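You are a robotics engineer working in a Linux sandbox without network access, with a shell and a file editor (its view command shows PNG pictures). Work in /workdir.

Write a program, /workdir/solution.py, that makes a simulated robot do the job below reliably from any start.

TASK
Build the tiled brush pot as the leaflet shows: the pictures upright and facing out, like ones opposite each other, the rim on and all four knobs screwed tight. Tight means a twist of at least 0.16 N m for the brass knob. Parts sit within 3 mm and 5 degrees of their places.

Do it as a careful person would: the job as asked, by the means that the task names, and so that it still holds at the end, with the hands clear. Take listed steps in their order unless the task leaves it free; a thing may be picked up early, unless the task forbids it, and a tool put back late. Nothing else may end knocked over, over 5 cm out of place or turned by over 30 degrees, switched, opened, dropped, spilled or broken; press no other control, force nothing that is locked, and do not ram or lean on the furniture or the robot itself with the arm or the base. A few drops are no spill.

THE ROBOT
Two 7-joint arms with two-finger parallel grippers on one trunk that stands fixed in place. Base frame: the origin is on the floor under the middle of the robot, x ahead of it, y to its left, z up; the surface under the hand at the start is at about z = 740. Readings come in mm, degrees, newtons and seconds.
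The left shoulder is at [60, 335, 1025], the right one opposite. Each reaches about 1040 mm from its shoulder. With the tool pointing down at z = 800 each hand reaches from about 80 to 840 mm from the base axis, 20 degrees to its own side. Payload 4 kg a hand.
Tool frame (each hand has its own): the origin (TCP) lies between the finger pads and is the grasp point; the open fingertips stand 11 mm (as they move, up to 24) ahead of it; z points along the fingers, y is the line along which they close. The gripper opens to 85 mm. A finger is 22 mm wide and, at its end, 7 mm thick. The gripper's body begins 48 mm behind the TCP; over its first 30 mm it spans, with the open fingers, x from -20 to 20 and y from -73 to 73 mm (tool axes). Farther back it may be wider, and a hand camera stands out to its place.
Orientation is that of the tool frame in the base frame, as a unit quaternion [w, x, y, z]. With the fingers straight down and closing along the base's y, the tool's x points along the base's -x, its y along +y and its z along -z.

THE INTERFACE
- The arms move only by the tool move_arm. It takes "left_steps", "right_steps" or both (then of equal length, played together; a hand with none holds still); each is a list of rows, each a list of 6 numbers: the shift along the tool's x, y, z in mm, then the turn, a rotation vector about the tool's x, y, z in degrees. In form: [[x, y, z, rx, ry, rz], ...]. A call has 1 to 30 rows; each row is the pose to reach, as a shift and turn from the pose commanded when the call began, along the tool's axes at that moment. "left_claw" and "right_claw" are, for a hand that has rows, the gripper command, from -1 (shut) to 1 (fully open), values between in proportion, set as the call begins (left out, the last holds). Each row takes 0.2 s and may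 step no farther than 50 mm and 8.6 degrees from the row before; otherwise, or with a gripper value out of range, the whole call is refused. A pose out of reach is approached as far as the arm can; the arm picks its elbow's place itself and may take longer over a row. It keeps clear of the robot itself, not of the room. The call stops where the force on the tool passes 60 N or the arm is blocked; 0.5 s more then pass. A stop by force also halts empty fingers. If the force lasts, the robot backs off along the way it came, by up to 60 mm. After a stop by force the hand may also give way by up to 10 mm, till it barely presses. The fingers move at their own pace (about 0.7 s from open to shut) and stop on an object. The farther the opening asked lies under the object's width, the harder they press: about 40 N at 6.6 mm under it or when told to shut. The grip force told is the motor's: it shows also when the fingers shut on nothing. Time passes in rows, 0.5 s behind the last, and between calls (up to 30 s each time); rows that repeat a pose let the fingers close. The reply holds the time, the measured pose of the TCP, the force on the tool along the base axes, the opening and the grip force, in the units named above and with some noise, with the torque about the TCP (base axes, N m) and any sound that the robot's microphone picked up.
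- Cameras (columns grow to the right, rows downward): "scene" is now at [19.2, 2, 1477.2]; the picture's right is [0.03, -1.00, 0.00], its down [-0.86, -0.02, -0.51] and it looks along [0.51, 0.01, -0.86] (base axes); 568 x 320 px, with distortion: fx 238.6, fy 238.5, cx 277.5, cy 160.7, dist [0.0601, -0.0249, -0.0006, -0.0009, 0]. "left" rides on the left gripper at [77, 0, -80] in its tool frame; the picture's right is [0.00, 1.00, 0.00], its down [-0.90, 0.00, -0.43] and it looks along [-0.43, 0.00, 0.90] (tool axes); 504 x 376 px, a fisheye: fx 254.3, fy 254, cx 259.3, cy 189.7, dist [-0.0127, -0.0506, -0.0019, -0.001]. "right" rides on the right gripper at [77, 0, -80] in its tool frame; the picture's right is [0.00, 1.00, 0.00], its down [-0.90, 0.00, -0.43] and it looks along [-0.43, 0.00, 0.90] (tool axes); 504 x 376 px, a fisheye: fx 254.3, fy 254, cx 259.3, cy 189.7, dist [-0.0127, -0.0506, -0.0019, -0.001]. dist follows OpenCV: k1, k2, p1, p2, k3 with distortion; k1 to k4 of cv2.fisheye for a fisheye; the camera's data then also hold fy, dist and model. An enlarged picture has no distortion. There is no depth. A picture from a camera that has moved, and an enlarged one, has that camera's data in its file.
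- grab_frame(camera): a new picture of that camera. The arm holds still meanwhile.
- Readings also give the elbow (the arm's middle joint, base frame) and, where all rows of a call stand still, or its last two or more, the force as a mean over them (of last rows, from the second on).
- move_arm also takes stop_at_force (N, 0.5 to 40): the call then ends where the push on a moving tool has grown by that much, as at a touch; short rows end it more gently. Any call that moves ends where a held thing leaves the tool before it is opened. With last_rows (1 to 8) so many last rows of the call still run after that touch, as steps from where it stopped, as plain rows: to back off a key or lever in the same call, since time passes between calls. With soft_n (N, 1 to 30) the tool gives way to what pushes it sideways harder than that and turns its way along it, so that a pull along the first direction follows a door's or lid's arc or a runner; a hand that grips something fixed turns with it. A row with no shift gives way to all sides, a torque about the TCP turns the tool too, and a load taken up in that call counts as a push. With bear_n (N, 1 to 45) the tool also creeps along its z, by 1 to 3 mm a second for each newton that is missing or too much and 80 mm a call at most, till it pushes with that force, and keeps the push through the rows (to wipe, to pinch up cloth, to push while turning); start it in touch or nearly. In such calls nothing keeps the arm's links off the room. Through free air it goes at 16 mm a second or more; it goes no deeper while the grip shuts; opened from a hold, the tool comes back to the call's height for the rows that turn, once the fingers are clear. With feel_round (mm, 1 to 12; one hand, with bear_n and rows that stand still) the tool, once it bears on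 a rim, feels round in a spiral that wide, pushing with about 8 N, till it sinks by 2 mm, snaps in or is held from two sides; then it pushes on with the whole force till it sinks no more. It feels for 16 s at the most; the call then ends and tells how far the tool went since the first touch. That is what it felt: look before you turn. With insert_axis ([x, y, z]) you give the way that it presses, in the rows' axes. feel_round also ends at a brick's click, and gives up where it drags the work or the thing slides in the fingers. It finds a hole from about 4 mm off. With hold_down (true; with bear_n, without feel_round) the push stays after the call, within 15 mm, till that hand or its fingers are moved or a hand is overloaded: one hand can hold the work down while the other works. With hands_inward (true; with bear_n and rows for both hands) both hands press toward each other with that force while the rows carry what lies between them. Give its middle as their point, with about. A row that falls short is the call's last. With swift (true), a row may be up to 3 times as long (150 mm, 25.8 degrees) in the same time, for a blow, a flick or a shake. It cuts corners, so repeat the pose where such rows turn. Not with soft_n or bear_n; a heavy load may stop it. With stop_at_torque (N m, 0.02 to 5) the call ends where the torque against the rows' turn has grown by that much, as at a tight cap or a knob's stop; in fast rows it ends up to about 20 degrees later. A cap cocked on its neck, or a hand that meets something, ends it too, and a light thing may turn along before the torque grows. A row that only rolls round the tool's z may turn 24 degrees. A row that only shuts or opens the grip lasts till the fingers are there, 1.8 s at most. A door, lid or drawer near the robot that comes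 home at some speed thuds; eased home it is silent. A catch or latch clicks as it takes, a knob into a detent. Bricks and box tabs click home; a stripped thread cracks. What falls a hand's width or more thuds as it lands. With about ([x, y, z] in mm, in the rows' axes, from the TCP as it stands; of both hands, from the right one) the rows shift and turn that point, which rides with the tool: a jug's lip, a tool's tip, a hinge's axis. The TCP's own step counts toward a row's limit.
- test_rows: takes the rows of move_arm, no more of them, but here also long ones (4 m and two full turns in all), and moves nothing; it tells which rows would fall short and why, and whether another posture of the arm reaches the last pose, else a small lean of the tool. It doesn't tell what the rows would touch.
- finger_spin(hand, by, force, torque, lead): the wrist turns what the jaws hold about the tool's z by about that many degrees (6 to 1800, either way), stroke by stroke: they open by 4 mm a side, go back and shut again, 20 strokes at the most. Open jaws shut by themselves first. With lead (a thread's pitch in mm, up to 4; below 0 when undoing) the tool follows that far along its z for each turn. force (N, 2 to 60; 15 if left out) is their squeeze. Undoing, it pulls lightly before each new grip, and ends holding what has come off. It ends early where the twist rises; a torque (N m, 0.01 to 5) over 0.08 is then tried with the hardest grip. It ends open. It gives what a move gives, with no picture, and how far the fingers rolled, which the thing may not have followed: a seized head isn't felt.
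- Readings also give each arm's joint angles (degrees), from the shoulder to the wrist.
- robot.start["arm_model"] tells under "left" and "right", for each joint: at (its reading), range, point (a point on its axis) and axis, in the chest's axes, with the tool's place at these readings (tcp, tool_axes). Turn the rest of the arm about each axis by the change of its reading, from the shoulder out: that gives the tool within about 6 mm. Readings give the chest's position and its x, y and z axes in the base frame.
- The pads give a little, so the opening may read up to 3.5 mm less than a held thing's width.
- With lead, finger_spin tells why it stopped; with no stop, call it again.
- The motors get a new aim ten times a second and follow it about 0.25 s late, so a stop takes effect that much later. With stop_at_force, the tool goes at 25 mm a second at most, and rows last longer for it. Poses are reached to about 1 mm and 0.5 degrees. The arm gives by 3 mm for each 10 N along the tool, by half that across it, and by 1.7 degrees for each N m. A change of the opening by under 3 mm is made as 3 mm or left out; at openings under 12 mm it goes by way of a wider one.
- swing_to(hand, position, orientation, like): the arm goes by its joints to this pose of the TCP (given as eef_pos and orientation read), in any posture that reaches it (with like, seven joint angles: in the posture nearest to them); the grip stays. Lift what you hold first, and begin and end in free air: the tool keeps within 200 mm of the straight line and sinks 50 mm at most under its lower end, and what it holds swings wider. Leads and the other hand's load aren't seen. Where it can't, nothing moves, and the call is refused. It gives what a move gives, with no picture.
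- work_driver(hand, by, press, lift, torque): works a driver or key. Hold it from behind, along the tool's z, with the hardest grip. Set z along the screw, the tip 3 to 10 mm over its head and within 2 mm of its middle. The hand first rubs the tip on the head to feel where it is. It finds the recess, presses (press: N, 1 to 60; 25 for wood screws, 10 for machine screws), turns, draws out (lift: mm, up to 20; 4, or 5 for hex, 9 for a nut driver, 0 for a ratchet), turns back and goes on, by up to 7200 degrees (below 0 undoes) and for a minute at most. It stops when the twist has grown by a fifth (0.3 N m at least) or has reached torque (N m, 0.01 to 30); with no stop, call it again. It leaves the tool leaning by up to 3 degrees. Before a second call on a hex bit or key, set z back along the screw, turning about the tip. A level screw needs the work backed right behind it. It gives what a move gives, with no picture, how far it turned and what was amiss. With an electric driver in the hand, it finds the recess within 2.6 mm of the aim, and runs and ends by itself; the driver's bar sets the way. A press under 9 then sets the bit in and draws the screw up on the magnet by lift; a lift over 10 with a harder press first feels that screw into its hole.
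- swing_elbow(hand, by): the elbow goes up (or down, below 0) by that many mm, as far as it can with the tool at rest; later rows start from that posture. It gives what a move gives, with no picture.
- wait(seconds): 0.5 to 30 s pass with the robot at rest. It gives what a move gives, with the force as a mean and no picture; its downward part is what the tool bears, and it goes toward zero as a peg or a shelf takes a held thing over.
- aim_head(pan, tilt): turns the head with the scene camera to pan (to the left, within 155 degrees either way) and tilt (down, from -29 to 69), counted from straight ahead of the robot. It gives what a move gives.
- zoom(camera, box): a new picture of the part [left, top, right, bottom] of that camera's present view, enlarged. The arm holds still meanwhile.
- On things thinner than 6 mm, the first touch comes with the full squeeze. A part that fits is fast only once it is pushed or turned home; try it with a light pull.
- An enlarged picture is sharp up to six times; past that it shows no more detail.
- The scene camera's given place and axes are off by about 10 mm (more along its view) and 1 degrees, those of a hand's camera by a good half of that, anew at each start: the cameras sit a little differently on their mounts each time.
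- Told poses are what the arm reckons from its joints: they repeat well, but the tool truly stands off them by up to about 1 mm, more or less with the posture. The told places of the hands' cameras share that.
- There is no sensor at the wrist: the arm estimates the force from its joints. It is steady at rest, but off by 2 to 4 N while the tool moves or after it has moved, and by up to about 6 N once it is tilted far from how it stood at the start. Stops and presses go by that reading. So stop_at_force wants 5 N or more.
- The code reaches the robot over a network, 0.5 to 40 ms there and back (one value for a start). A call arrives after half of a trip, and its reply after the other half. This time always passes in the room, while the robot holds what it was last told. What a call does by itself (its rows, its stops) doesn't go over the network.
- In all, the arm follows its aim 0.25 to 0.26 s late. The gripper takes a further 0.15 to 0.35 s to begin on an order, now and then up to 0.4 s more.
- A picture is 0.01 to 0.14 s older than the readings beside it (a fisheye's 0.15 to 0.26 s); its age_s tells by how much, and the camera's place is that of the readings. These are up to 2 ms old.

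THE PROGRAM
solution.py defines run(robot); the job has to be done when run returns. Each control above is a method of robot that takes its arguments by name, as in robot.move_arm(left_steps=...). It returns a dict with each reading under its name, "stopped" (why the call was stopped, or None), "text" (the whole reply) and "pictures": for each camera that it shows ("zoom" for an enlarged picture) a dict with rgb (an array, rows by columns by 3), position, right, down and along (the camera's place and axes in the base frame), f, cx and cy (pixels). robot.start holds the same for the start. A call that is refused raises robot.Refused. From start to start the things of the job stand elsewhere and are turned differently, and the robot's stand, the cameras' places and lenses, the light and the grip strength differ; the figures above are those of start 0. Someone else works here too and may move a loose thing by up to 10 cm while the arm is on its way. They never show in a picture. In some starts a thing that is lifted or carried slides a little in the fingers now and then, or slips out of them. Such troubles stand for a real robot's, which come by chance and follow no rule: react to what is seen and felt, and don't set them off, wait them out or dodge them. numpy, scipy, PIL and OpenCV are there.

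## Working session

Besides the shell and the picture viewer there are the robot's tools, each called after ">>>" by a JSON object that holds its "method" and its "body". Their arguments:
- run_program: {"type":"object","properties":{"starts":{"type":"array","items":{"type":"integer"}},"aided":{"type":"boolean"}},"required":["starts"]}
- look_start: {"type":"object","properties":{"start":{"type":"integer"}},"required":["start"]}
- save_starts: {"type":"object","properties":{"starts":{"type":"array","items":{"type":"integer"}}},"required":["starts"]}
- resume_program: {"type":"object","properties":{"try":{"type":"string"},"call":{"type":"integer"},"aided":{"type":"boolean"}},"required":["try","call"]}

Start 0 reads:
t: 0.0
left_eef_pos: [441.1, 129.8, 1068.0]
left_orientation: [0.0, 0.0, 1.0, 0.0]
left_force: [0.0, 0.0, 0.0]
left_moment: [0.0, 0.0, 0.0]
left_grip_width: 85.1
left_grip_force: 0.1
left_joint angles: [1.7, 20.6, -37.7, 81.7, 12.5, 81.9, 140.7]
left_elbow: [204.1, 332.0, 1420.0]
right_eef_pos: [501.6, -209.2, 1053.8]
right_orientation: [0.0, 0.0, 1.0, 0.0]
right_force: [0.0, 0.0, 0.0]
right_moment: [0.0, 0.0, 0.0]
right_grip_width: 85.1
right_grip_force: 0.0
right_joint angles: [-14.5, 27.7, -48.5, 78.3, 20.6, 83.0, 146.8]
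right_elbow: [242.9, -385.0, 1400.1]
chest position: [-0.1, -0.2, 1024.9]
chest axes: [[1.0, -0.0002, 0.0], [0.0002, 1.0, 0.0], [0.0, 0.0, 1.0]]
head pan, tilt: [1.5, 59.3]
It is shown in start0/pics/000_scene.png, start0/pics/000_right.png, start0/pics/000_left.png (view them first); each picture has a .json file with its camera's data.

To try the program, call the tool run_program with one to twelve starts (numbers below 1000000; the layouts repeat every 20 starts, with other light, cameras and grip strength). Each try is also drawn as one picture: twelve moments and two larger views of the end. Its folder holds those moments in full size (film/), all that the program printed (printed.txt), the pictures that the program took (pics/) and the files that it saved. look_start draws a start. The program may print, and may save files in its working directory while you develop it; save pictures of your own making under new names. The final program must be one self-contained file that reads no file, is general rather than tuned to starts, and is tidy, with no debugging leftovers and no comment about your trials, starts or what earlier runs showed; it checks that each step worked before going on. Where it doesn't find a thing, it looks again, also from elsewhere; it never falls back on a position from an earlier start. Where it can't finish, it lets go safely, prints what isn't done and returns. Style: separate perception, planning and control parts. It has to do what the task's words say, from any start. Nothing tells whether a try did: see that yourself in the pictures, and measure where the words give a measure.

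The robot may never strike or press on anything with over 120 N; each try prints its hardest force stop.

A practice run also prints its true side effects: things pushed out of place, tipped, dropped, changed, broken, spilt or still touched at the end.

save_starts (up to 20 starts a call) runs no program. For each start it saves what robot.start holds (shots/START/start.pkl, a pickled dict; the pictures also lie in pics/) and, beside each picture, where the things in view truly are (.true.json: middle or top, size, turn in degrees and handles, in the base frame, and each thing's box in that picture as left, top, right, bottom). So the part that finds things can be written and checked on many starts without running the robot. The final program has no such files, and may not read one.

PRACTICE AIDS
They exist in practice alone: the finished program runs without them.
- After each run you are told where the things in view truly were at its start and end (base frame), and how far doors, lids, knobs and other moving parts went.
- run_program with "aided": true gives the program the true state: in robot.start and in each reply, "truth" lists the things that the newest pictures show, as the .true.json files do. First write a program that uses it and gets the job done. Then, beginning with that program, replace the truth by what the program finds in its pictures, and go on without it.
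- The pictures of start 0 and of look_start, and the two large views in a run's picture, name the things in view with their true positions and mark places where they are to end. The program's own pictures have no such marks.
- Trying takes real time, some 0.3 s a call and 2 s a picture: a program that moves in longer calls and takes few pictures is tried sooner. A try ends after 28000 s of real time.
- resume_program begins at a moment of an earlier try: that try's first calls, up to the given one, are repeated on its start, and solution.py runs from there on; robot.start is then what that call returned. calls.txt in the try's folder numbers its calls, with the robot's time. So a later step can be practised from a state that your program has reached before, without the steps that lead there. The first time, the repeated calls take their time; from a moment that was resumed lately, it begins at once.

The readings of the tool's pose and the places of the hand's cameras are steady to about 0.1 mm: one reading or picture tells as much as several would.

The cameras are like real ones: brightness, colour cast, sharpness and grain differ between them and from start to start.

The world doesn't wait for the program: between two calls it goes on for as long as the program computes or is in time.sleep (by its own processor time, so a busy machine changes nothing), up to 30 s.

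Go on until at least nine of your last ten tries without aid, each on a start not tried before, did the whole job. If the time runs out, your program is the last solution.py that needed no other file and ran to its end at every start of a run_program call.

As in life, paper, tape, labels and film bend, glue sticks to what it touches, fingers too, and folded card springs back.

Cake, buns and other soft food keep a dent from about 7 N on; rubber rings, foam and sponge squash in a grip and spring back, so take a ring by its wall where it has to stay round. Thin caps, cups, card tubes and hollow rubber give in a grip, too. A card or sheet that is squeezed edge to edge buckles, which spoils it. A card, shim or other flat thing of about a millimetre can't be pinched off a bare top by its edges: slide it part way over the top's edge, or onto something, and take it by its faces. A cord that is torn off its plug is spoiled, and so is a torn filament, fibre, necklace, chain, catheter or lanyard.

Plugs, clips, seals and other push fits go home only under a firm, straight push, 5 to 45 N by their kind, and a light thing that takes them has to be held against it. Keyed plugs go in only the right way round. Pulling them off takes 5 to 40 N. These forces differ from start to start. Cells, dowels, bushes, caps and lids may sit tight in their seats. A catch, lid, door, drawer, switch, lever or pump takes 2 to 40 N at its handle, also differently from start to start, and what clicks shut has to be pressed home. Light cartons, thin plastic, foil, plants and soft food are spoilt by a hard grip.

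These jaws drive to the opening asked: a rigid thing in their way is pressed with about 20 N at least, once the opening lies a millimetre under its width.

```bash
cd /workdir; ls -laR . | head -50; cat start0/pics/*.json; nproc; python3 -V
```

```text
.:
total 16
drwxr-xr-x  4 agent agent 4096 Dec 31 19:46 .
drwxr-xr-x 22 root  root  4096 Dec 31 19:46 ..
drwxr-xr-x  2 agent agent 4096 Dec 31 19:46 pics
drwxr-xr-x  3 agent agent 4096 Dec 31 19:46 start0

./pics:
total 8
drwxr-xr-x 2 agent agent 4096 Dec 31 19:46 .
drwxr-xr-x 4 agent agent 4096 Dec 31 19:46 ..

./start0:
total 12
drwxr-xr-x 3 agent agent 4096 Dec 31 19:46 .
drwxr-xr-x 4 agent agent 4096 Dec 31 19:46 ..
drwxr-xr-x 2 agent agent 4096 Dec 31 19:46 pics

./start0/pics:
total 888
drwxr-xr-x 2 agent agent   4096 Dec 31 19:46 .
drwxr-xr-x 3 agent agent   4096 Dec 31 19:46 ..
-rw-r--r-- 1 agent agent    273 Jan  1  1970 000_left.json
-rw-r--r-- 1 agent agent 272836 Jan  1  1970 000_left.png
-rw-r--r-- 1 agent agent    272 Jan  1  1970 000_right.json
-rw-r--r-- 1 agent agent 295038 Jan  1  1970 000_right.png
-rw-r--r-- 1 agent agent    272 Jan  1  1970 000_scene.json
-rw-r--r-- 1 agent agent 313526 Jan  1  1970 000_scene.png
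{"position": [364.4, 130.0, 1148.0], "right": [-0.0001, 1.0, -0.0008], "down": [0.9034, 0.0004, 0.4289], "along": [0.4289, -0.0007, -0.9034], "f": 254.3, "cx": 259.3, "cy": 189.7, "fy": 254.0, "dist": [-0.0127, -0.0506, -0.0019, -0.001], "model": "fisheye", "age_s": 0.211}{"position": [424.0, -208.4, 1134.3], "right": [-0.0003, 1.0, -0.0007], "down": [0.903, 0.0006, 0.4297], "along": [0.4297, -0.0005, -0.903], "f": 254.3, "cx": 259.3, "cy": 189.7, "fy": 254.0, "dist": [-0.0127, -0.0506, -0.0019, -0.001], "model": "fisheye", "age_s": 0.207}{"position": [19.2, 2.0, 1477.2], "right": [0.026, -0.9997, 0.0], "down": [-0.8592, -0.0223, -0.5111], "along": [0.5109, 0.0133, -0.8595], "f": 238.6, "cx": 277.5, "cy": 160.7, "fy": 238.5, "dist": [0.0601, -0.0249, -0.0006, -0.0009, 0], "model": "radial", "age_s": 0.018}2
Python 3.13.15
```

View /workdir/start0/pics/000_scene.png

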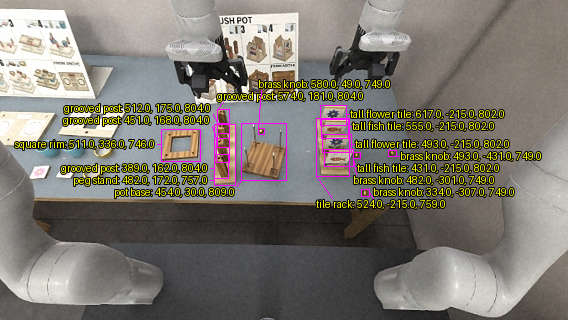

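View /workdir/start0/pics/000_right.png

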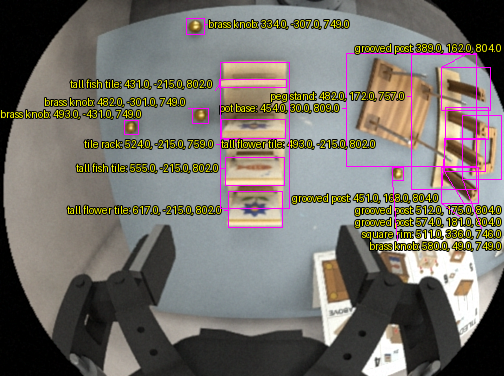

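View /workdir/start0/pics/000_left.png

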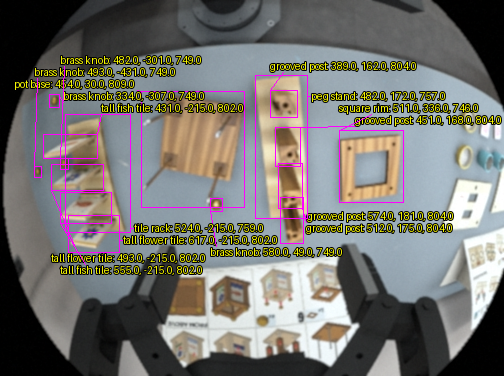

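>>> {"method": "save_starts", "body": {"starts": [0,1,2,3,4,5,6,7,8,9,10,11,12,13,14,15,16,17,18,19]}}

```text
shots/0: start.pkl, pics/000_scene.true.json, pics/000_right.true.json, pics/000_left.true.json
shots/1: start.pkl, pics/000_scene.true.json, pics/000_right.true.json, pics/000_left.true.json
shots/2: start.pkl, pics/000_scene.true.json, pics/000_right.true.json, pics/000_left.true.json
shots/3: start.pkl, pics/000_scene.true.json, pics/000_right.true.json, pics/000_left.true.json
shots/4: start.pkl, pics/000_scene.true.json, pics/000_right.true.json, pics/000_left.true.json
shots/5: start.pkl, pics/000_scene.true.json, pics/000_right.true.json, pics/000_left.true.json
shots/6: start.pkl, pics/000_scene.true.json, pics/000_right.true.json, pics/000_left.true.json
shots/7: start.pkl, pics/000_scene.true.json, pics/000_right.true.json, pics/000_left.true.json
shots/8: start.pkl, pics/000_scene.true.json, pics/000_right.true.json, pics/000_left.true.json
shots/9: start.pkl, pics/000_scene.true.json, pics/000_right.true.json, pics/000_left.true.json
shots/10: start.pkl, pics/000_scene.true.json, pics/000_right.true.json, pics/000_left.true.json
shots/11: start.pkl, pics/000_scene.true.json, pics/000_right.true.json, pics/000_left.true.json
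shots/12: start.pkl, pics/000_scene.true.json, pics/000_right.true.json, pics/000_left.true.json
shots/13: start.pkl, pics/000_scene.true.json, pics/000_right.true.json, pics/000_left.true.json
shots/14: start.pkl, pics/000_scene.true.json, pics/000_right.true.json, pics/000_left.true.json
shots/15: start.pkl, pics/000_scene.true.json, pics/000_right.true.json, pics/000_left.true.json
shots/16: start.pkl, pics/000_scene.true.json, pics/000_right.true.json, pics/000_left.true.json
shots/17: start.pkl, pics/000_scene.true.json, pics/000_right.true.json, pics/000_left.true.json
shots/18: start.pkl, pics/000_scene.true.json, pics/000_right.true.json, pics/000_left.true.json
shots/19: start.pkl, pics/000_scene.true.json, pics/000_right.true.json, pics/000_left.true.json
```

>>> {"method": "look_start", "body": {"start": 1}}

```text
t: 0.0
left_eef_pos: [433.2, 154.5, 1084.4]
left_orientation: [0.0, 0.0, 1.0, 0.0]
left_force: [0.0, 0.0, 0.0]
left_moment: [0.0, 0.0, 0.0]
left_grip_width: 85.3
left_grip_force: 0.1
left_joint angles: [0.7, 16.7, -33.4, 82.6, 9.2, 83.4, 145.9]
left_elbow: [178.0, 335.1, 1429.0]
right_eef_pos: [473.1, -267.5, 1085.6]
right_orientation: [0.0, 0.0, 1.0, 0.0]
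right_force: [0.0, 0.0, 0.0]
right_moment: [0.0, 0.0, 0.0]
right_grip_width: 85.3
right_grip_force: 0.0
right_joint angles: [-36.6, 33.9, -80.7, 80.7, 33.5, 92.6, 139.5]
right_elbow: [237.9, -476.0, 1376.9]
chest position: [0.1, 0.2, 1024.7]
chest axes: [[1.0, -0.0002, 0.0], [0.0002, 1.0, 0.0], [0.0, 0.0, 1.0]]
head pan, tilt: [-4.7, 56.9]
pictures: runs/002_start1/pics/000_scene.png, runs/002_start1/pics/000_right.png, runs/002_start1/pics/000_left.png
```

```bash
cd /workdir; ls -R shots/0 runs | head -40; for f in shots/0/pics/*.true.json; do echo $f; cat $f; echo; done; python3 -c "
import pickle
d=pickle.load(open('shots/0/start.pkl','rb'))
for k,v in d.items():
    if k!='pictures': print(k,v)
for k,v in d['pictures'].items():
    print(k,{a:(b if a!='rgb' else b.shape) for a,b in v.items()})
"
```

```text
runs:
002_start1

runs/002_start1:
pics

runs/002_start1/pics:
000_left.json
000_left.png
000_right.json
000_right.png
000_scene.json
000_scene.png

shots/0:
pics
start.pkl

shots/0/pics:
000_left.json
000_left.png
000_left.true.json
000_right.json
000_right.png
000_right.true.json
000_scene.json
000_scene.png
000_scene.true.json
shots/0/pics/000_left.true.json
{"time_s": 0.0, "things": [{"name": "pot base", "centre": [454.0, 30.0, 809.0], "size": [130.0, 130.0, 139.0], "yaw": 167.0, "tilt": 0, "foot_top_z": [740.0, 879.0], "box": [141, 91, 244, 207]}, {"name": "grooved post", "centre": [389.0, 162.0, 804.0], "size": [24.0, 24.0, 105.0], "yaw": -84.0, "tilt": 0, "foot_top_z": [752.0, 857.0], "box": [270, 90, 297, 117]}, {"name": "tall fish tile", "centre": [431.0, -215.0, 802.0], "size": [75.0, 7.0, 99.0], "yaw": -90.0, "tilt": 0, "foot_top_z": [752.0, 851.0], "box": [43, 134, 97, 158]}, {"name": "grooved post", "centre": [451.0, 168.0, 804.0], "size": [24.0, 24.0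, 105.0], "yaw": 6.0, "tilt": 0, "foot_top_z": [752.0, 857.0], "box": [275, 127, 300, 166]}, {"name": "tall flower tile", "centre": [493.0, -215.0, 802.0], "size": [75.0, 7.0, 99.0], "yaw": -90.0, "tilt": 0, "foot_top_z": [752.0, 851.0], "box": [51, 164, 103, 190]}, {"name": "grooved post", "centre": [512.0, 175.0, 804.0], "size": [24.0, 24.0, 105.0], "yaw": -84.0, "tilt": 0, "foot_top_z": [752.0, 857.0], "box": [278, 163, 302, 208]}, {"name": "tall fish tile", "centre": [555.0, -215.0, 802.0], "size": [75.0, 7.0, 99.0], "yaw": -90.0, "tilt": 0, "foot_top_z": [752.0, 851.0], "box": [60, 192, 111, 223]}, {"name": "grooved post", "centre": [574.0, 181.0, 804.0], "size": [24.0, 24.0, 105.0], "yaw": -174.0, "tilt": 0, "foot_top_z": [752.0, 857.0], "box": [280, 197, 303, 243]}, {"name": "tall flower tile", "centre": [617.0, -215.0, 802.0], "size": [75.0, 7.0, 99.0], "yaw": -90.0, "tilt": 0, "foot_top_z": [752.0, 851.0], "box": [68, 215, 119, 252]}, {"name": "square rim", "centre": [511.0, 336.0, 746.0], "size": [120.0, 120.0, 12.0], "yaw": -172.0, "tilt": 0, "foot_top_z": [740.0, 752.0], "box": [339, 130, 403, 202]}, {"name": "brass knob", "centre": [580.0, 49.0, 749.0], "size": [22.0, 22.0, 19.0], "yaw": -54.0, "tilt": 0, "foot_top_z": [740.0, 759.0], "box": [210, 198, 222, 211]}, {"name": "brass knob", "centre": [334.0, -307.0, 749.0], "size": [22.0, 22.0, 19.0], "yaw": -30.0, "tilt": 0, "foot_top_z": [740.0, 759.0], "box": [49, 94, 59, 107]}, {"name": "brass knob", "centre": [493.0, -431.0, 749.0], "size": [22.0, 22.0, 19.0], "yaw": -72.0, "tilt": 0, "foot_top_z": [740.0, 759.0], "box": [34, 166, 41, 177]}, {"name": "brass knob", "centre": [482.0, -301.0, 749.0], "size": [22.0, 22.0, 19.0], "yaw": 106.0, "tilt": 0, "foot_top_z": [740.0, 759.0], "box": [60, 158, 68, 169]},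 {"name": "tile rack", "centre": [524.0, -215.0, 759.0], "size": [95.0, 250.0, 38.0], "yaw": -90.0, "tilt": 0, "foot_top_z": [740.0, 778.0], "box": [65, 114, 130, 232]}, {"name": "peg stand", "centre": [482.0, 172.0, 757.0], "size": [70.0, 250.0, 34.0], "yaw": -84.0, "tilt": 0, "foot_top_z": [740.0, 774.0], "box": [255, 75, 307, 218]}]}
shots/0/pics/000_right.true.json
{"time_s": 0.0, "things": [{"name": "pot base", "centre": [454.0, 30.0, 809.0], "size": [130.0, 130.0, 139.0], "yaw": 167.0, "tilt": 0, "foot_top_z": [740.0, 879.0], "box": [346, 53, 476, 166]}, {"name": "grooved post", "centre": [389.0, 162.0, 804.0], "size": [24.0, 24.0, 105.0], "yaw": -84.0, "tilt": 0, "foot_top_z": [752.0, 857.0], "box": [441, 67, 490, 110]}, {"name": "tall fish tile", "centre": [431.0, -215.0, 802.0], "size": [75.0, 7.0, 99.0], "yaw": -90.0, "tilt": 0, "foot_top_z": [752.0, 851.0], "box": [219, 79, 286, 87]}, {"name": "grooved post", "centre": [451.0, 168.0, 804.0], "size": [24.0, 24.0, 105.0], "yaw": 6.0, "tilt": 0, "foot_top_z": [752.0, 857.0], "box": [445, 107, 488, 139]}, {"name": "tall flower tile", "centre": [493.0, -215.0, 802.0], "size": [75.0, 7.0, 99.0], "yaw": -90.0, "tilt": 0, "foot_top_z": [752.0, 851.0], "box": [221, 119, 285, 138]}, {"name": "grooved post", "centre": [512.0, 175.0, 804.0], "size": [24.0, 24.0, 105.0], "yaw": -84.0, "tilt": 0, "foot_top_z": [752.0, 857.0], "box": [444, 138, 485, 171]}, {"name": "tall fish tile", "centre": [555.0, -215.0, 802.0], "size": [75.0, 7.0, 99.0], "yaw": -90.0, "tilt": 0, "foot_top_z": [752.0, 851.0], "box": [225, 157, 284, 185]}, {"name": "grooved post", "centre": [574.0, 181.0, 804.0], "size": [24.0, 24.0, 105.0], "yaw": -174.0, "tilt": 0, "foot_top_z": [752.0, 857.0], "box": [441, 167, 478, 203]}, {"name": "tall flower tile",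 "centre": [617.0, -215.0, 802.0], "size": [75.0, 7.0, 99.0], "yaw": -90.0, "tilt": 0, "foot_top_z": [752.0, 851.0], "box": [228, 191, 282, 227]}, {"name": "square rim", "centre": [511.0, 336.0, 746.0], "size": [120.0, 120.0, 12.0], "yaw": -172.0, "tilt": 0, "foot_top_z": [740.0, 752.0], "box": [462, 115, 501, 179]}, {"name": "brass knob", "centre": [580.0, 49.0, 749.0], "size": [22.0, 22.0, 19.0], "yaw": -54.0, "tilt": 0, "foot_top_z": [740.0, 759.0], "box": [392, 167, 403, 180]}, {"name": "brass knob", "centre": [334.0, -307.0, 749.0], "size": [22.0, 22.0, 19.0], "yaw": -30.0, "tilt": 0, "foot_top_z": [740.0, 759.0], "box": [186, 18, 204, 34]}, {"name": "brass knob", "centre": [493.0, -431.0, 749.0], "size": [22.0, 22.0, 19.0], "yaw": -72.0, "tilt": 0, "foot_top_z": [740.0, 759.0], "box": [124, 120, 138, 134]}, {"name": "brass knob", "centre": [482.0, -301.0, 749.0], "size": [22.0, 22.0, 19.0], "yaw": 106.0, "tilt": 0, "foot_top_z": [740.0, 759.0], "box": [192, 108, 208, 123]}, {"name": "tile rack", "centre": [524.0, -215.0, 759.0], "size": [95.0, 250.0, 38.0], "yaw": -90.0, "tilt": 0, "foot_top_z": [740.0, 778.0], "box": [220, 62, 289, 208]}, {"name": "peg stand", "centre": [482.0, 172.0, 757.0], "size": [70.0, 250.0, 34.0], "yaw": -84.0, "tilt": 0, "foot_top_z": [740.0, 774.0], "box": [411, 54, 476, 189]}]}
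shots/0/pics/000_scene.true.json
{"time_s": 0.0, "things": [{"name": "pot base", "centre": [454.0, 30.0, 809.0], "size": [130.0, 130.0, 139.0], "yaw": 167.0, "tilt": 0, "foot_top_z": [740.0, 879.0], "box": [241, 123, 286, 180]}, {"name": "grooved post", "centre": [389.0, 162.0, 804.0], "size": [24.0, 24.0, 105.0], "yaw": -84.0, "tilt": 0, "foot_top_z": [752.0, 857.0], "box": [214, 154, 228, 178]}, {"name": "tall fish tile", "centre": [431.0, -215.0, 802.0], "size": [75.0, 7.0, 99.0], "yaw": -90.0, "tilt": 0, "foot_top_z": [752.0, 851.0], "box": [324, 149, 353, 166]}, {"name": "grooved post", "centre": [451.0, 168.0, 804.0], "size": [24.0, 24.0, 105.0], "yaw": 6.0, "tilt": 0, "foot_top_z": [752.0, 857.0], "box": [216, 138, 229, 162]}, {"name": "tall flower tile", "centre": [493.0, -215.0, 802.0], "size": [75.0, 7.0, 99.0], "yaw": -90.0, "tilt": 0, "foot_top_z": [752.0, 851.0], "box": [322, 134, 351, 152]}, {"name": "grooved post", "centre": [512.0, 175.0, 804.0], "size": [24.0, 24.0, 105.0], "yaw": -84.0, "tilt": 0, "foot_top_z": [752.0, 857.0], "box": [217, 123, 229, 147]}, {"name": "tall fish tile", "centre": [555.0, -215.0, 802.0], "size": [75.0, 7.0, 99.0], "yaw": -90.0, "tilt": 0, "foot_top_z": [752.0, 851.0], "box": [321, 119, 348, 138]}, {"name": "grooved post", "centre": [574.0, 181.0, 804.0], "size": [24.0, 24.0, 105.0], "yaw": -174.0, "tilt": 0, "foot_top_z": [752.0, 857.0], "box": [217, 109, 229, 133]}, {"name": "tall flower tile", "centre": [617.0, -215.0, 802.0], "size": [75.0, 7.0, 99.0], "yaw": -90.0, "tilt": 0, "foot_top_z": [752.0, 851.0], "box": [320, 105, 346, 125]}, {"name": "square rim", "centre": [511.0, 336.0, 746.0], "size": [120.0, 120.0, 12.0], "yaw": -172.0, "tilt": 0, "foot_top_z": [740.0, 752.0], "box": [161, 129, 200, 161]}, {"name": "brass knob",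 "centre": [580.0, 49.0, 749.0], "size": [22.0, 22.0, 19.0], "yaw": -54.0, "tilt": 0, "foot_top_z": [740.0, 759.0], "box": [258, 128, 264, 134]}, {"name": "brass knob", "centre": [334.0, -307.0, 749.0], "size": [22.0, 22.0, 19.0], "yaw": -30.0, "tilt": 0, "foot_top_z": [740.0, 759.0], "box": [361, 189, 369, 196]}, {"name": "brass knob", "centre": [493.0, -431.0, 749.0], "size": [22.0, 22.0, 19.0], "yaw": -72.0, "tilt": 0, "foot_top_z": [740.0, 759.0], "box": [388, 150, 396, 156]}, {"name": "brass knob", "centre": [482.0, -301.0, 749.0], "size": [22.0, 22.0, 19.0], "yaw": 106.0, "tilt": 0, "foot_top_z": [740.0, 759.0], "box": [353, 152, 360, 158]}, {"name": "tile rack", "centre": [524.0, -215.0, 759.0], "size": [95.0, 250.0, 38.0], "yaw": -90.0, "tilt": 0, "foot_top_z": [740.0, 778.0], "box": [316, 118, 349, 176]}, {"name": "peg stand", "centre": [482.0, 172.0, 757.0], "size": [70.0, 250.0, 34.0], "yaw": -84.0, "tilt": 0, "foot_top_z": [740.0, 774.0], "box": [214, 124, 235, 185]}]}
stopped None
text t: 0.0
left_eef_pos: [441.1, 129.8, 1068.0]
left_orientation: [0.0, 0.0, 1.0, 0.0]
left_force: [0.0, 0.0, 0.0]
left_moment: [0.0, 0.0, 0.0]
left_grip_width: 85.1
left_grip_force: 0.1
left_joint angles: [1.7, 20.6, -37.7, 81.7, 12.5, 81.9, 140.7]
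left_elbow: [204.1, 332.0, 1420.0]
right_eef_pos: [501.6, -209.2, 1053.8]
right_orientation: [0.0, 0.0, 1.0, 0.0]
right_force: [0.0, 0.0, 0.0]
right_moment: [0.0, 0.0, 0.0]
right_grip_width: 85.1
right_grip_force: 0.0
right_joint angles: [-14.5, 27.7, -48.5, 78.3, 20.6, 83.0, 146.8]
right_elbow: [242.9, -385.0, 1400.1]
chest position: [-0.1, -0.2, 1024.9]
chest axes: [[1.0, -0.0002, 0.0], [0.0002, 1.0, 0.0], [0.0, 0.0, 1.0]]
head pan, tilt: [1.5, 59.3]
t 0.0
left_eef_pos [441.1, 129.8, 1068.0]
left_orientation [0.0, 0.0, 1.0, 0.0]
left_force [0.0, 0.0, 0.0]
left_moment [0.0, 0.0, 0.0]
left_grip_width 85.1
left_grip_force 0.1
left_joint angles [1.7, 20.6, -37.7, 81.7, 12.5, 81.9, 140.7]
left_elbow [204.1, 332.0, 1420.0]
right_eef_pos [501.6, -209.2, 1053.8]
right_orientation [0.0, 0.0, 1.0, 0.0]
right_force [0.0, 0.0, 0.0]
right_moment [0.0, 0.0, 0.0]
right_grip_width 85.1
right_grip_force 0.0
right_joint angles [-14.5, 27.7, -48.5, 78.3, 20.6, 83.0, 146.8]
right_elbow [242.9, -385.0, 1400.1]
chest position [-0.1, -0.2, 1024.9]
chest axes [[1.0, -0.0002, 0.0], [0.0002, 1.0, 0.0], [0.0, 0.0, 1.0]]
head pan, tilt [1.5, 59.3]
arm_model {'left': {'at': [1.66, 20.57, -37.69, 81.73, 12.5, 81.92, 140.7], 'range': [[-175.0, 175.0], [-126.0, 126.0], [-175.0, 175.0], [2.0, 145.0], [-175.0, 175.0], [-117.0, 117.0], [-175.0, 175.0]], 'point': [[60.0, 330.0, -128.4], [60.2, 335.4, 0.0], [134.2, 339.6, 197.0], [204.3, 332.5, 395.3], [360.2, 196.8, 367.4], [441.2, 130.2, 352.5], [441.0, 130.0, 185.1]], 'axis': [[0.0, 0.0, -1.0], [0.0289, 0.9996, 0.0], [0.3512, -0.0102, 0.9362], [0.5951, 0.7744, -0.2148], [0.7659, -0.6274, -0.1405], [0.6337, 0.7736, -0.0006], [-0.0003, -0.0005, -1.0]], 'slides': [False, False, False, False, False, False, False], 'tcp': [441.0, 129.9, 43.0], 'tool_axes':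 [[-1.0, 0.0004, 0.0003], [0.0004, 1.0, -0.0005], [-0.0003, -0.0005, -1.0]]}, 'right': {'at': [-14.5, 27.71, -48.51, 78.31, 20.58, 82.95, 146.84], 'range': [[-175.0, 175.0], [-126.0, 126.0], [-175.0, 175.0], [2.0, 145.0], [-175.0, 175.0], [-117.0, 117.0], [-175.0, 175.0]], 'point': [[60.0, -330.0, -128.4], [58.7, -335.2, 0.0], [151.8, -365.9, 186.3], [243.4, -385.2, 374.7], [413.6, -266.9, 351.4], [501.5, -209.3, 338.5], [501.5, -209.2, 171.0]], 'axis': [[0.0, 0.0, 1.0], [0.2504, 0.9682, 0.0], [-0.4502, 0.1164, -0.8853], [-0.4762, 0.8075, 0.3483], [-0.8309, -0.5428, 0.1224], [-0.5469, 0.8372, -0.0006], [-0.0006, 0.0003, 1.0]], 'slides': [False, False, False, False, False, False, False], 'tcp': [501.6, -209.2, 29.0], 'tool_axes': [[-1.0, 0.0001, -0.0006], [0.0001, 1.0, -0.0003], [0.0006, -0.0003, -1.0]]}}
scene {'position': array([  19.2,    2. , 1477.2]), 'right': array([ 0.026 , -0.9997,  0.    ]), 'down': array([-0.8592, -0.0223, -0.5111]), 'along': array([ 0.5109,  0.0133, -0.8595]), 'f': 238.6, 'cx': 277.5, 'cy': 160.7, 'fy': 238.5, 'dist': array([ 0.0601, -0.0249, -0.0006, -0.0009,  0.    ]), 'model': 'radial', 'age_s': 0.018, 'rgb': (320, 568, 3)}
right {'position': array([ 424. , -208.4, 1134.3]), 'right': array([-3.e-04,  1.e+00, -7.e-04]), 'down': array([9.030e-01, 6.000e-04, 4.297e-01]), 'along': array([ 4.297e-01, -5.000e-04, -9.030e-01]), 'f': 254.3, 'cx': 259.3, 'cy': 189.7, 'fy': 254.0, 'dist': array([-0.0127, -0.0506, -0.0019, -0.001 ]), 'model': 'fisheye', 'age_s': 0.207, 'rgb': (376, 504, 3)}
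left {'position': array([ 364.4,  130. , 1148. ]), 'right': array([-1.e-04,  1.e+00, -8.e-04]), 'down': array([9.034e-01, 4.000e-04, 4.289e-01]), 'along': array([ 4.289e-01, -7.000e-04, -9.034e-01]), 'f': 254.3, 'cx': 259.3, 'cy': 189.7, 'fy': 254.0, 'dist': array([-0.0127, -0.0506, -0.0019, -0.001 ]), 'model': 'fisheye', 'age_s': 0.211, 'rgb': (376, 504, 3)}
```

View /workdir/runs/002_start1/pics/000_scene.png

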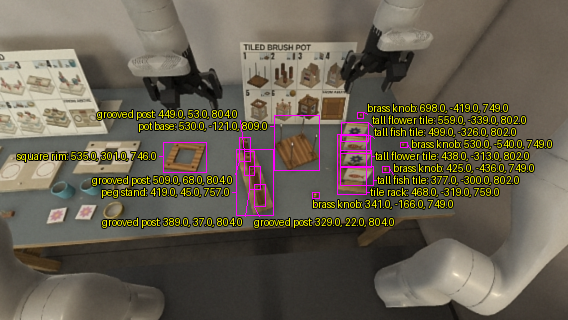

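```bash
cd /workdir; cat > tab.py <<'E'
import json,pickle,glob
for s in range(20):
    th={}
    for c in ['scene','left','right']:
        for t in json.load(open(f'shots/{s}/pics/000_{c}.true.json'))['things']:
            th[(t['name'],tuple(t['centre']))]=t
    d=pickle.load(open(f'shots/{s}/start.pkl','rb'))
    print('==',s,d['left_eef_pos'],d['right_eef_pos'],d['head pan, tilt'])
    by={}
    for (n,c),t in th.items(): by.setdefault(n,[]).append((int(c[0]),int(c[1]),int(t['yaw'])))
    sz={n:(t['size'],t['foot_top_z']) for (n,c),t in th.items()}
    for n in sorted(by): print('  ',n,by[n],sz[n] if s<2 or n in('pot base',) else '')
E
python3 tab.py
cat > solution.py <<'E'
import numpy as np
def run(robot):
    r=robot.zoom(camera='scene',box=[235,35,365,135])
    print(r['text'])
    print({k:v for k,v in r['pictures']['zoom'].items() if k!='rgb'}, r['pictures']['zoom']['rgb'].shape)
    robot.zoom(camera='scene',box=[240,50,305,95])
    robot.zoom(camera='scene',box=[295,50,360,95])
    robot.zoom(camera='scene',box=[240,85,305,130])
    robot.zoom(camera='scene',box=[295,85,360,130])
    robot.zoom(camera='scene',box=[230,110,330,220])
    robot.zoom(camera='scene',box=[320,110,410,200])
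    r=robot.grab_frame(camera='left')
    print(r['text'])
    r=robot.zoom(camera='left',box=[100,50,300,250])
    print({k:v for k,v in r['pictures']['zoom'].items() if k!='rgb'}, r['pictures']['zoom']['rgb'].shape)
E
```

```text
== 0 [441.1, 129.8, 1068.0] [501.6, -209.2, 1053.8] [1.5, 59.3]
   brass knob [(580, 49, -54), (334, -307, -30), (493, -431, -72), (482, -301, 106)] ([22.0, 22.0, 19.0], [740.0, 759.0])
   grooved post [(389, 162, -84), (451, 168, 6), (512, 175, -84), (574, 181, -174)] ([24.0, 24.0, 105.0], [752.0, 857.0])
   peg stand [(482, 172, -84)] ([70.0, 250.0, 34.0], [740.0, 774.0])
   pot base [(454, 30, 167)] ([130.0, 130.0, 139.0], [740.0, 879.0])
   square rim [(511, 336, -172)] ([120.0, 120.0, 12.0], [740.0, 752.0])
   tall fish tile [(431, -215, -90), (555, -215, -90)] ([75.0, 7.0, 99.0], [752.0, 851.0])
   tall flower tile [(493, -215, -90), (617, -215, -90)] ([75.0, 7.0, 99.0], [752.0, 851.0])
   tile rack [(524, -215, -90)] ([95.0, 250.0, 38.0], [740.0, 778.0])
== 1 [433.2, 154.5, 1084.4] [473.1, -267.5, 1085.6] [-4.7, 56.9]
   brass knob [(425, -436, 41), (530, -540, -64), (341, -166, -36), (698, -419, 7)] ([22.0, 22.0, 19.0], [740.0, 759.0])
   grooved post [(329, 22, -75), (389, 37, 15), (449, 53, -75), (509, 68, -165)] ([24.0, 24.0, 105.0], [752.0, 857.0])
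   peg stand [(419, 45, -75)] ([70.0, 250.0, 34.0], [740.0, 774.0])
   pot base [(530, -121, 20)] ([130.0, 130.0, 139.0], [740.0, 879.0])
   square rim [(535, 301, -101)] ([120.0, 120.0, 12.0], [740.0, 752.0])
   tall fish tile [(377, -300, -102), (499, -326, -102)] ([75.0, 7.0, 99.0], [752.0, 851.0])
   tall flower tile [(438, -313, -102), (559, -339, -102)] ([75.0, 7.0, 99.0], [752.0, 851.0])
   tile rack [(468, -319, -102)] ([95.0, 250.0, 38.0], [740.0, 778.0])
== 2 [458.7, 291.5, 1024.8] [448.3, -102.4, 1065.7] [7.2, 56.2]
   brass knob [(652, -292, -81), (525, -77, 78), (651, -176, -120), (563, -336, 65)] 
   grooved post [(354, 230, -94), (416, 226, -4), (478, 222, -94), (540, 218, 176)] 
   peg stand [(447, 224, -94)] 
   pot base [(408, 59, -124)] ([130.0, 130.0, 139.0], [740.0, 879.0])
   square rim [(662, 330, -84)] 
   tall fish tile [(368, -253, -81), (490, -233, -81)] 
   tall flower tile [(429, -243, -81), (551, -223, -81)] 
   tile rack [(459, -238, -81)] 
== 3 [510.0, 187.7, 1018.6] [475.3, -263.5, 1015.1] [-4.7, 54.0]
   brass knob [(790, -244, -178), (421, -14, -52), (706, -332, -102), (578, -104, 175)] 
   grooved post [(447, 227, -94), (509, 222, -4), (571, 218, -94), (633, 213, 176)] 
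   peg stand [(540, 220, -94)] 
   pot base [(454, 84, -89)] ([130.0, 130.0, 139.0], [740.0, 879.0])
   square rim [(663, 32, 169)] 
   tall fish tile [(487, -241, -86), (610, -231, -86)] 
   tall flower tile [(548, -236, -86), (672, -226, -86)] 
   tile rack [(579, -234, -86)] 
== 4 [485.2, 245.3, 985.4] [481.9, -251.3, 1054.8] [-4.9, 52.8]
   brass knob [(634, -165, 100), (392, -415, 88), (467, -94, 163), (747, -349, 53)] 
   grooved post [(411, 151, -87), (473, 154, 3), (535, 157, -87), (597, 160, -177)] 
   peg stand [(504, 156, -87)] 
   pot base [(596, -17, 25)] ([130.0, 130.0, 139.0], [740.0, 879.0])
   square rim [(633, 305, -45)] 
   tall fish tile [(483, -269, -102), (605, -294, -102)] 
   tall flower tile [(544, -282, -102), (665, -307, -102)] 
   tile rack [(574, -288, -102)] 
== 5 [536.4, 83.8, 1011.8] [543.4, -493.0, 999.1] [-0.2, 57.0]
   brass knob [(551, -480, 73), (578, -431, -154), (447, -509, 159), (667, -458, 129)] 
   grooved post [(382, 62, -111), (441, 41, -21), (499, 19, -111), (557, -3, 159)] 
   peg stand [(470, 30, -111)] 
   pot base [(468, -141, -176)] ([130.0, 130.0, 139.0], [740.0, 879.0])
   square rim [(432, 276, -37)] 
   tall fish tile [(426, -306, -89), (550, -304, -89)] 
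   tall flower tile [(488, -305, -89), (612, -303, -89)] 
   tile rack [(519, -305, -89)] 
== 6 [572.2, 446.5, 986.5] [445.5, -112.9, 1041.6] [11.4, 57.2]
   brass knob [(481, -20, -178), (624, -325, -12), (680, -184, -63), (354, -182, 109)] 
   grooved post [(367, 316, -122), (419, 283, -32), (472, 250, -122), (525, 218, 148)] 
   pot base [(507, 83, 172)] ([130.0, 130.0, 139.0], [740.0, 879.0])
   square rim [(655, 428, -87)] 
   tall fish tile [(425, -122, -98), (548, -140, -98)] 
   tall flower tile [(487, -131, -98), (609, -149, -98)] 
   tile rack [(517, -135, -98)] 
   unfired yellow dish [(471, 640, -95)] 
== 7 [420.9, 185.3, 1084.6] [525.6, -138.5, 1005.2] [1.2, 54.7]
   brass knob [(636, -328, 133), (403, -276, -176), (404, -77, 55), (782, -395, 108)] 
   grooved post [(372, 270, -114), (429, 245, -24), (485, 219, -114), (542, 194, 156)] 
   peg stand [(457, 232, -114)] 
   pot base [(523, -19, -7)] ([130.0, 130.0, 139.0], [740.0, 879.0])
   square rim [(583, 412, 160)] 
   tall fish tile [(471, -223, -91), (595, -225, -91)] 
   tall flower tile [(533, -224, -91), (657, -225, -91)] 
   tile rack [(564, -224, -91)] 
== 8 [511.1, 185.1, 1001.7] [494.3, -227.1, 1020.9] [-2.3, 51.5]
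   brass knob [(504, -39, -128), (428, -225, 21), (439, -297, 82), (449, -444, 85)] 
   grooved post [(445, 117, -95), (507, 111, -5), (569, 106, -95), (631, 100, 175)] 
   peg stand [(538, 109, -95)] 
   pot base [(635, -57, -52)] ([130.0, 130.0, 139.0], [740.0, 879.0])
   square rim [(523, 261, 57)] 
   tall fish tile [(535, -254, -87), (658, -248, -87)] 
   tall flower tile [(596, -251, -87), (720, -244, -87)] 
   tile rack [(627, -249, -87)] 
== 9 [533.7, 102.7, 1001.1] [487.0, -241.1, 991.2] [-6.6, 53.4]
   brass knob [(455, -419, -94), (653, -389, -149), (618, -471, 42), (386, -505, 51)] 
   grooved post [(528, 92, -70), (586, 113, 20), (645, 134, -70), (703, 155, -160)] 
   peg stand [(616, 123, -70)] 
   pot base [(540, -100, -70)] ([130.0, 130.0, 139.0], [740.0, 879.0])
   square rim [(478, 340, 13)] 
   tall fish tile [(433, -273, -92), (557, -277, -92)] 
   tall flower tile [(495, -275, -92), (619, -279, -92)] 
   tile rack [(526, -276, -92)] 
== 10 [487.6, 240.2, 1008.5] [429.3, -167.0, 1061.2] [3.4, 54.0]
   brass knob [(525, -356, -6), (461, -101, -5), (688, -414, -39), (605, -519, 21)] 
   grooved post [(439, 175, -93), (501, 172, -3), (562, 168, -93), (624, 165, 177)] 
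   peg stand [(531, 170, -93)] 
   pot base [(479, 34, -175)] ([130.0, 130.0, 139.0], [740.0, 879.0])
   square rim [(528, 371, -93)] 
   tall fish tile [(473, -198, -104), (594, -228, -104)] 
   tall flower tile [(533, -213, -104), (654, -243, -104)] 
   tile rack [(564, -220, -104)] 
== 11 [519.1, 163.1, 1035.6] [489.0, -237.4, 1036.1] [-5.9, 53.9]
   brass knob [(401, -362, 166), (403, -3, 141), (469, -521, -115), (456, -425, -30)] 
   grooved post [(402, 127, -86), (464, 132, 4), (526, 137, -86), (588, 142, -176)] 
   peg stand [(495, 135, -86)] 
   pot base [(571, -9, 108)] ([130.0, 130.0, 139.0], [740.0, 879.0])
   square rim [(525, 360, 69)] 
   tall fish tile [(358, -265, -95), (482, -276, -95)] 
   tall flower tile [(420, -271, -95), (543, -282, -95)] 
   tile rack [(451, -274, -95)] 
== 12 [504.4, 202.4, 1049.9] [511.8, -183.6, 1033.3] [-2.9, 53.3]
   brass knob [(531, -199, -78), (392, -219, -55), (505, -7, -156), (504, -506, 135)] 
   grooved post [(475, 191, -119), (529, 162, -29), (583, 132, -119), (638, 102, 151)] 
   peg stand [(556, 147, -119)] 
   pot base [(640, -83, -171)] ([130.0, 130.0, 139.0], [740.0, 879.0])
   square rim [(614, 354, 99)] 
   tall fish tile [(512, -334, -75), (632, -302, -75)] 
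   tall flower tile [(572, -318, -75), (692, -286, -75)] 
   tile rack [(602, -310, -75)] 
== 13 [495.4, 309.6, 1060.7] [516.0, -173.0, 1010.6] [-2.5, 50.1]
   brass knob [(626, -326, -28), (744, -118, 47), (695, -194, 83), (539, -386, 86)] 
   grooved post [(524, 181, -88), (586, 183, 2), (647, 186, -88), (709, 188, -178)] 
   peg stand [(616, 184, -88)] 
   pot base [(594, -7, 8)] ([130.0, 130.0, 139.0], [740.0, 879.0])
   square rim [(617, 394, 98)] 
   tall fish tile [(432, -154, -90), (556, -154, -90)] 
   tall flower tile [(494, -154, -90), (618, -155, -90)] 
   tile rack [(525, -154, -90)] 
== 14 [480.7, 254.5, 1012.0] [437.8, -140.9, 1078.5] [-1.2, 55.4]
   brass knob [(681, 77, 159), (558, -373, -168), (446, 22, 93), (658, -139, -175)] 
   grooved post [(399, 201, -94), (460, 197, -4), (522, 193, -94), (584, 189, 176)] 
   peg stand [(491, 195, -94)] 
   pot base [(551, 63, -99)] ([130.0, 130.0, 139.0], [740.0, 879.0])
   square rim [(569, 370, -68)] 
   tall fish tile [(347, -231, -90), (471, -231, -90)] 
   tall flower tile [(409, -231, -90), (533, -231, -90)] 
   tile rack [(440, -231, -90)] 
== 15 [508.0, 192.0, 986.9] [510.8, -186.1, 1047.3] [-3.7, 56.5]
   brass knob [(433, -10, -122), (516, -457, -132), (405, -164, 29), (622, -502, -146)] 
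   grooved post [(357, 187, -96), (419, 180, -6), (481, 174, -96), (542, 168, 174)] 
   peg stand [(450, 177, -96)] 
   pot base [(547, 28, -94)] ([130.0, 130.0, 139.0], [740.0, 879.0])
   square rim [(530, 354, -28)] 
   tall fish tile [(413, -276, -108), (531, -314, -108)] 
   tall flower tile [(472, -295, -108), (590, -334, -108)] 
   tile rack [(501, -305, -108)] 
== 16 [467.6, 276.1, 1053.0] [454.1, -70.4, 1036.8] [7.9, 59.1]
   brass knob [(299, -139, -63), (529, -67, 21), (278, -62, -53), (309, -261, -144)] 
   grooved post [(303, 259, -97), (364, 251, -7), (426, 243, -97), (487, 235, 173)] 
   peg stand [(395, 247, -97)] 
   pot base [(506, 100, 180)] ([130.0, 130.0, 139.0], [740.0, 879.0])
   square rim [(362, 399, 13)] 
   tall fish tile [(393, -252, -60), (500, -190, -60)] 
   tall flower tile [(446, -221, -60), (554, -159, -60)] 
   tile rack [(473, -205, -60)] 
== 17 [452.8, 79.5, 1079.2] [545.5, -391.2, 1020.9] [-5.9, 55.5]
   brass knob [(353, -118, -128), (586, -442, -44), (469, -494, 33), (667, -259, 118)] 
   grooved post [(466, 117, -99), (527, 107, -9), (589, 98, -99), (650, 88, 171)] 
   peg stand [(558, 102, -99)] 
   pot base [(576, -54, -66)] ([130.0, 130.0, 139.0], [740.0, 879.0])
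   square rim [(589, 241, -177)] 
   tall fish tile [(393, -235, -87), (516, -229, -87)] 
   tall flower tile [(455, -232, -87), (578, -226, -87)] 
   tile rack [(486, -231, -87)] 
== 18 [476.9, 259.3, 1010.3] [533.7, -100.6, 1021.9] [6.6, 55.1]
   brass knob [(546, -190, -10), (749, -88, 34), (496, -367, -175), (631, -192, 110)] 
   grooved post [(368, 290, -63), (424, 318, 27), (479, 347, -63), (534, 375, -153)] 
   peg stand [(451, 333, -63)] 
   pot base [(472, 96, -80)] ([130.0, 130.0, 139.0], [740.0, 879.0])
   square rim [(587, 515, -11)] 
   tall fish tile [(447, -81, -83), (570, -67, -83)] 
   tall flower tile [(508, -74, -83), (631, -60, -83)] 
   tile rack [(539, -71, -83)] 
== 19 [446.8, 108.2, 1045.9] [478.5, -327.9, 1009.5] [-14.2, 54.9]
   brass knob [(648, -491, -47), (401, -199, 130), (438, -449, -131), (447, -503, -121)] 
   grooved post [(445, 83, -103), (506, 69, -13), (566, 56, -103), (626, 42, 167)] 
   peg stand [(536, 63, -103)] 
   pot base [(617, -111, -125)] ([130.0, 130.0, 139.0], [740.0, 879.0])
   square rim [(514, 241, 131)] 
   tall fish tile [(452, -361, -89), (576, -358, -89)] 
   tall flower tile [(514, -360, -89), (638, -357, -89)] 
   tile rack [(545, -359, -89)] 
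```

>>> {"method": "run_program", "body": {"starts": [1], "aided": true}}

```text
start 1: the program ran to its end; ended at 0 s after 9 calls; force stops 0; side effects: none; picture: runs/003_start1/film.png
truly, at the start (base frame, mm): pot base middle [530.0, -121.0, 809.0], turned 20.0 degrees; grooved post middle [329.0, 22.0, 804.0], turned -75.0 degrees; tall fish tile middle [377.0, -300.0, 802.0], turned -102.0 degrees; grooved post middle [389.0, 37.0, 804.0], turned 15.0 degrees; tall flower tile middle [438.0, -313.0, 802.0], turned -102.0 degrees; grooved post middle [449.0, 53.0, 804.0], turned -75.0 degrees; tall fish tile middle [499.0, -326.0, 802.0], turned -102.0 degrees; grooved post middle [509.0, 68.0, 804.0], turned -165.0 degrees; tall flower tile middle [559.0, -339.0, 802.0], turned -102.0 degrees; square rim middle [535.0, 301.0, 746.0], turned -101.0 degrees; brass knob middle [425.0, -436.0, 749.0], turned 41.0 degrees; brass knob middle [530.0, -540.0, 749.0], turned -64.0 degrees; brass knob middle [341.0, -166.0, 749.0], turned -36.0 degrees; brass knob middle [698.0, -419.0, 749.0], turned 7.0 degrees; tile rack middle [468.0, -319.0, 759.0], turned -102.0 degrees; peg stand middle [419.0, 45.0, 757.0], turned -75.0 degrees
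truly, at the end (base frame, mm): pot base middle [530.0, -121.0, 809.0], turned 20.0 degrees; grooved post middle [329.0, 22.0, 804.0], turned -75.0 degrees; tall fish tile middle [377.0, -300.0, 802.0], turned -102.0 degrees; grooved post middle [389.0, 37.0, 804.0], turned 15.0 degrees; tall flower tile middle [438.0, -313.0, 802.0], turned -102.0 degrees; grooved post middle [449.0, 53.0, 804.0], turned -75.0 degrees; tall fish tile middle [499.0, -326.0, 802.0], turned -102.0 degrees; grooved post middle [509.0, 68.0, 804.0], turned -165.0 degrees; tall flower tile middle [559.0, -339.0, 802.0], turned -102.0 degrees; square rim middle [535.0, 301.0, 746.0], turned -101.0 degrees; brass knob middle [425.0, -436.0, 749.0], turned 41.0 degrees; brass knob middle [530.0, -540.0, 749.0], turned -64.0 degrees; brass knob middle [341.0, -166.0, 749.0], turned -36.0 degrees; brass knob middle [698.0, -419.0, 749.0], turned 7.0 degrees; tile rack middle [468.0, -319.0, 759.0], turned -102.0 degrees; peg stand middle [419.0, 45.0, 757.0], turned -75.0 degrees
3.25 times; it has an f, cx and cy of its own
{'position': array([  22. ,   -6.3, 1480.4]), 'right': array([-0.0813, -0.9967,  0.    ]), 'down': array([-0.835 ,  0.0681, -0.546 ]), 'along': array([ 0.5442, -0.0444, -0.8378]), 'f': 736.6, 'cx': 211.7, 'cy': 402.0, 'age_s': 0.02} (319, 568, 3)
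taken
{'position': array([ 356.3,  154.3, 1164.6]), 'right': array([-1.2e-03,  1.0e+00, -3.0e-04]), 'down': array([0.9037, 0.0011, 0.4282]), 'along': array([ 4.282e-01,  3.000e-04, -9.037e-01]), 'f': 471.5, 'cx': 417.9, 'cy': 367.8, 'age_s': 0.188} (504, 504, 3)
```

```bash
cd /workdir; ls runs/003_start1 runs/003_start1/pics; cat runs/003_start1/calls.txt; cat > mont.py <<'E'
import sys,cv2,numpy as np
# usage: mont.py out ncols scale files...
out=sys.argv[1]; nc=int(sys.argv[2]); sc=float(sys.argv[3])
ims=[]
for f in sys.argv[4:]:
    im=cv2.imread(f); im=cv2.resize(im,None,fx=sc,fy=sc,interpolation=cv2.INTER_CUBIC if sc>1 else cv2.INTER_AREA)
    cv2.putText(im,f.split('/')[-1][:-4] if len(set(x.split('/')[-1] for x in sys.argv[4:]))>1 else f.split('/')[1],(3,14),cv2.FONT_HERSHEY_SIMPLEX,0.45,(0,255,255),1); ims.append(im)
h=max(i.shape[0] for i in ims); w=max(i.shape[1] for i in ims)
nr=(len(ims)+nc-1)//nc
M=np.zeros((nr*h,nc*w,3),np.uint8)
for k,i in enumerate(ims): M[k//nc*h:k//nc*h+i.shape[0],k%nc*w:k%nc*w+i.shape[1]]=i
cv2.imwrite(out,M)
E
mkdir -p v; python3 mont.py v/a.png 2 1.5 runs/003_start1/pics/00[2-5]*.png;  python3 mont.py v/b.png 2 1.5 runs/003_start1/pics/00[16789]*.png
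```

```text
runs/003_start1:
calls.txt
film
film.png
pics
printed.txt
solution.py

runs/003_start1/pics:
000_left.json
000_left.png
000_right.json
000_right.png
000_scene.json
000_scene.png
001_zoom.json
001_zoom.png
002_zoom.json
002_zoom.png
003_zoom.json
003_zoom.png
004_zoom.json
004_zoom.png
005_zoom.json
005_zoom.png
006_zoom.json
006_zoom.png
007_zoom.json
007_zoom.png
008_left.json
008_left.png
009_zoom.json
009_zoom.png
1 0.0 s zoom
2 0.0 s zoom
3 0.1 s zoom
4 0.1 s zoom
5 0.1 s zoom
6 0.1 s zoom
7 0.1 s zoom
8 0.1 s grab_frame
9 0.1 s zoom
```

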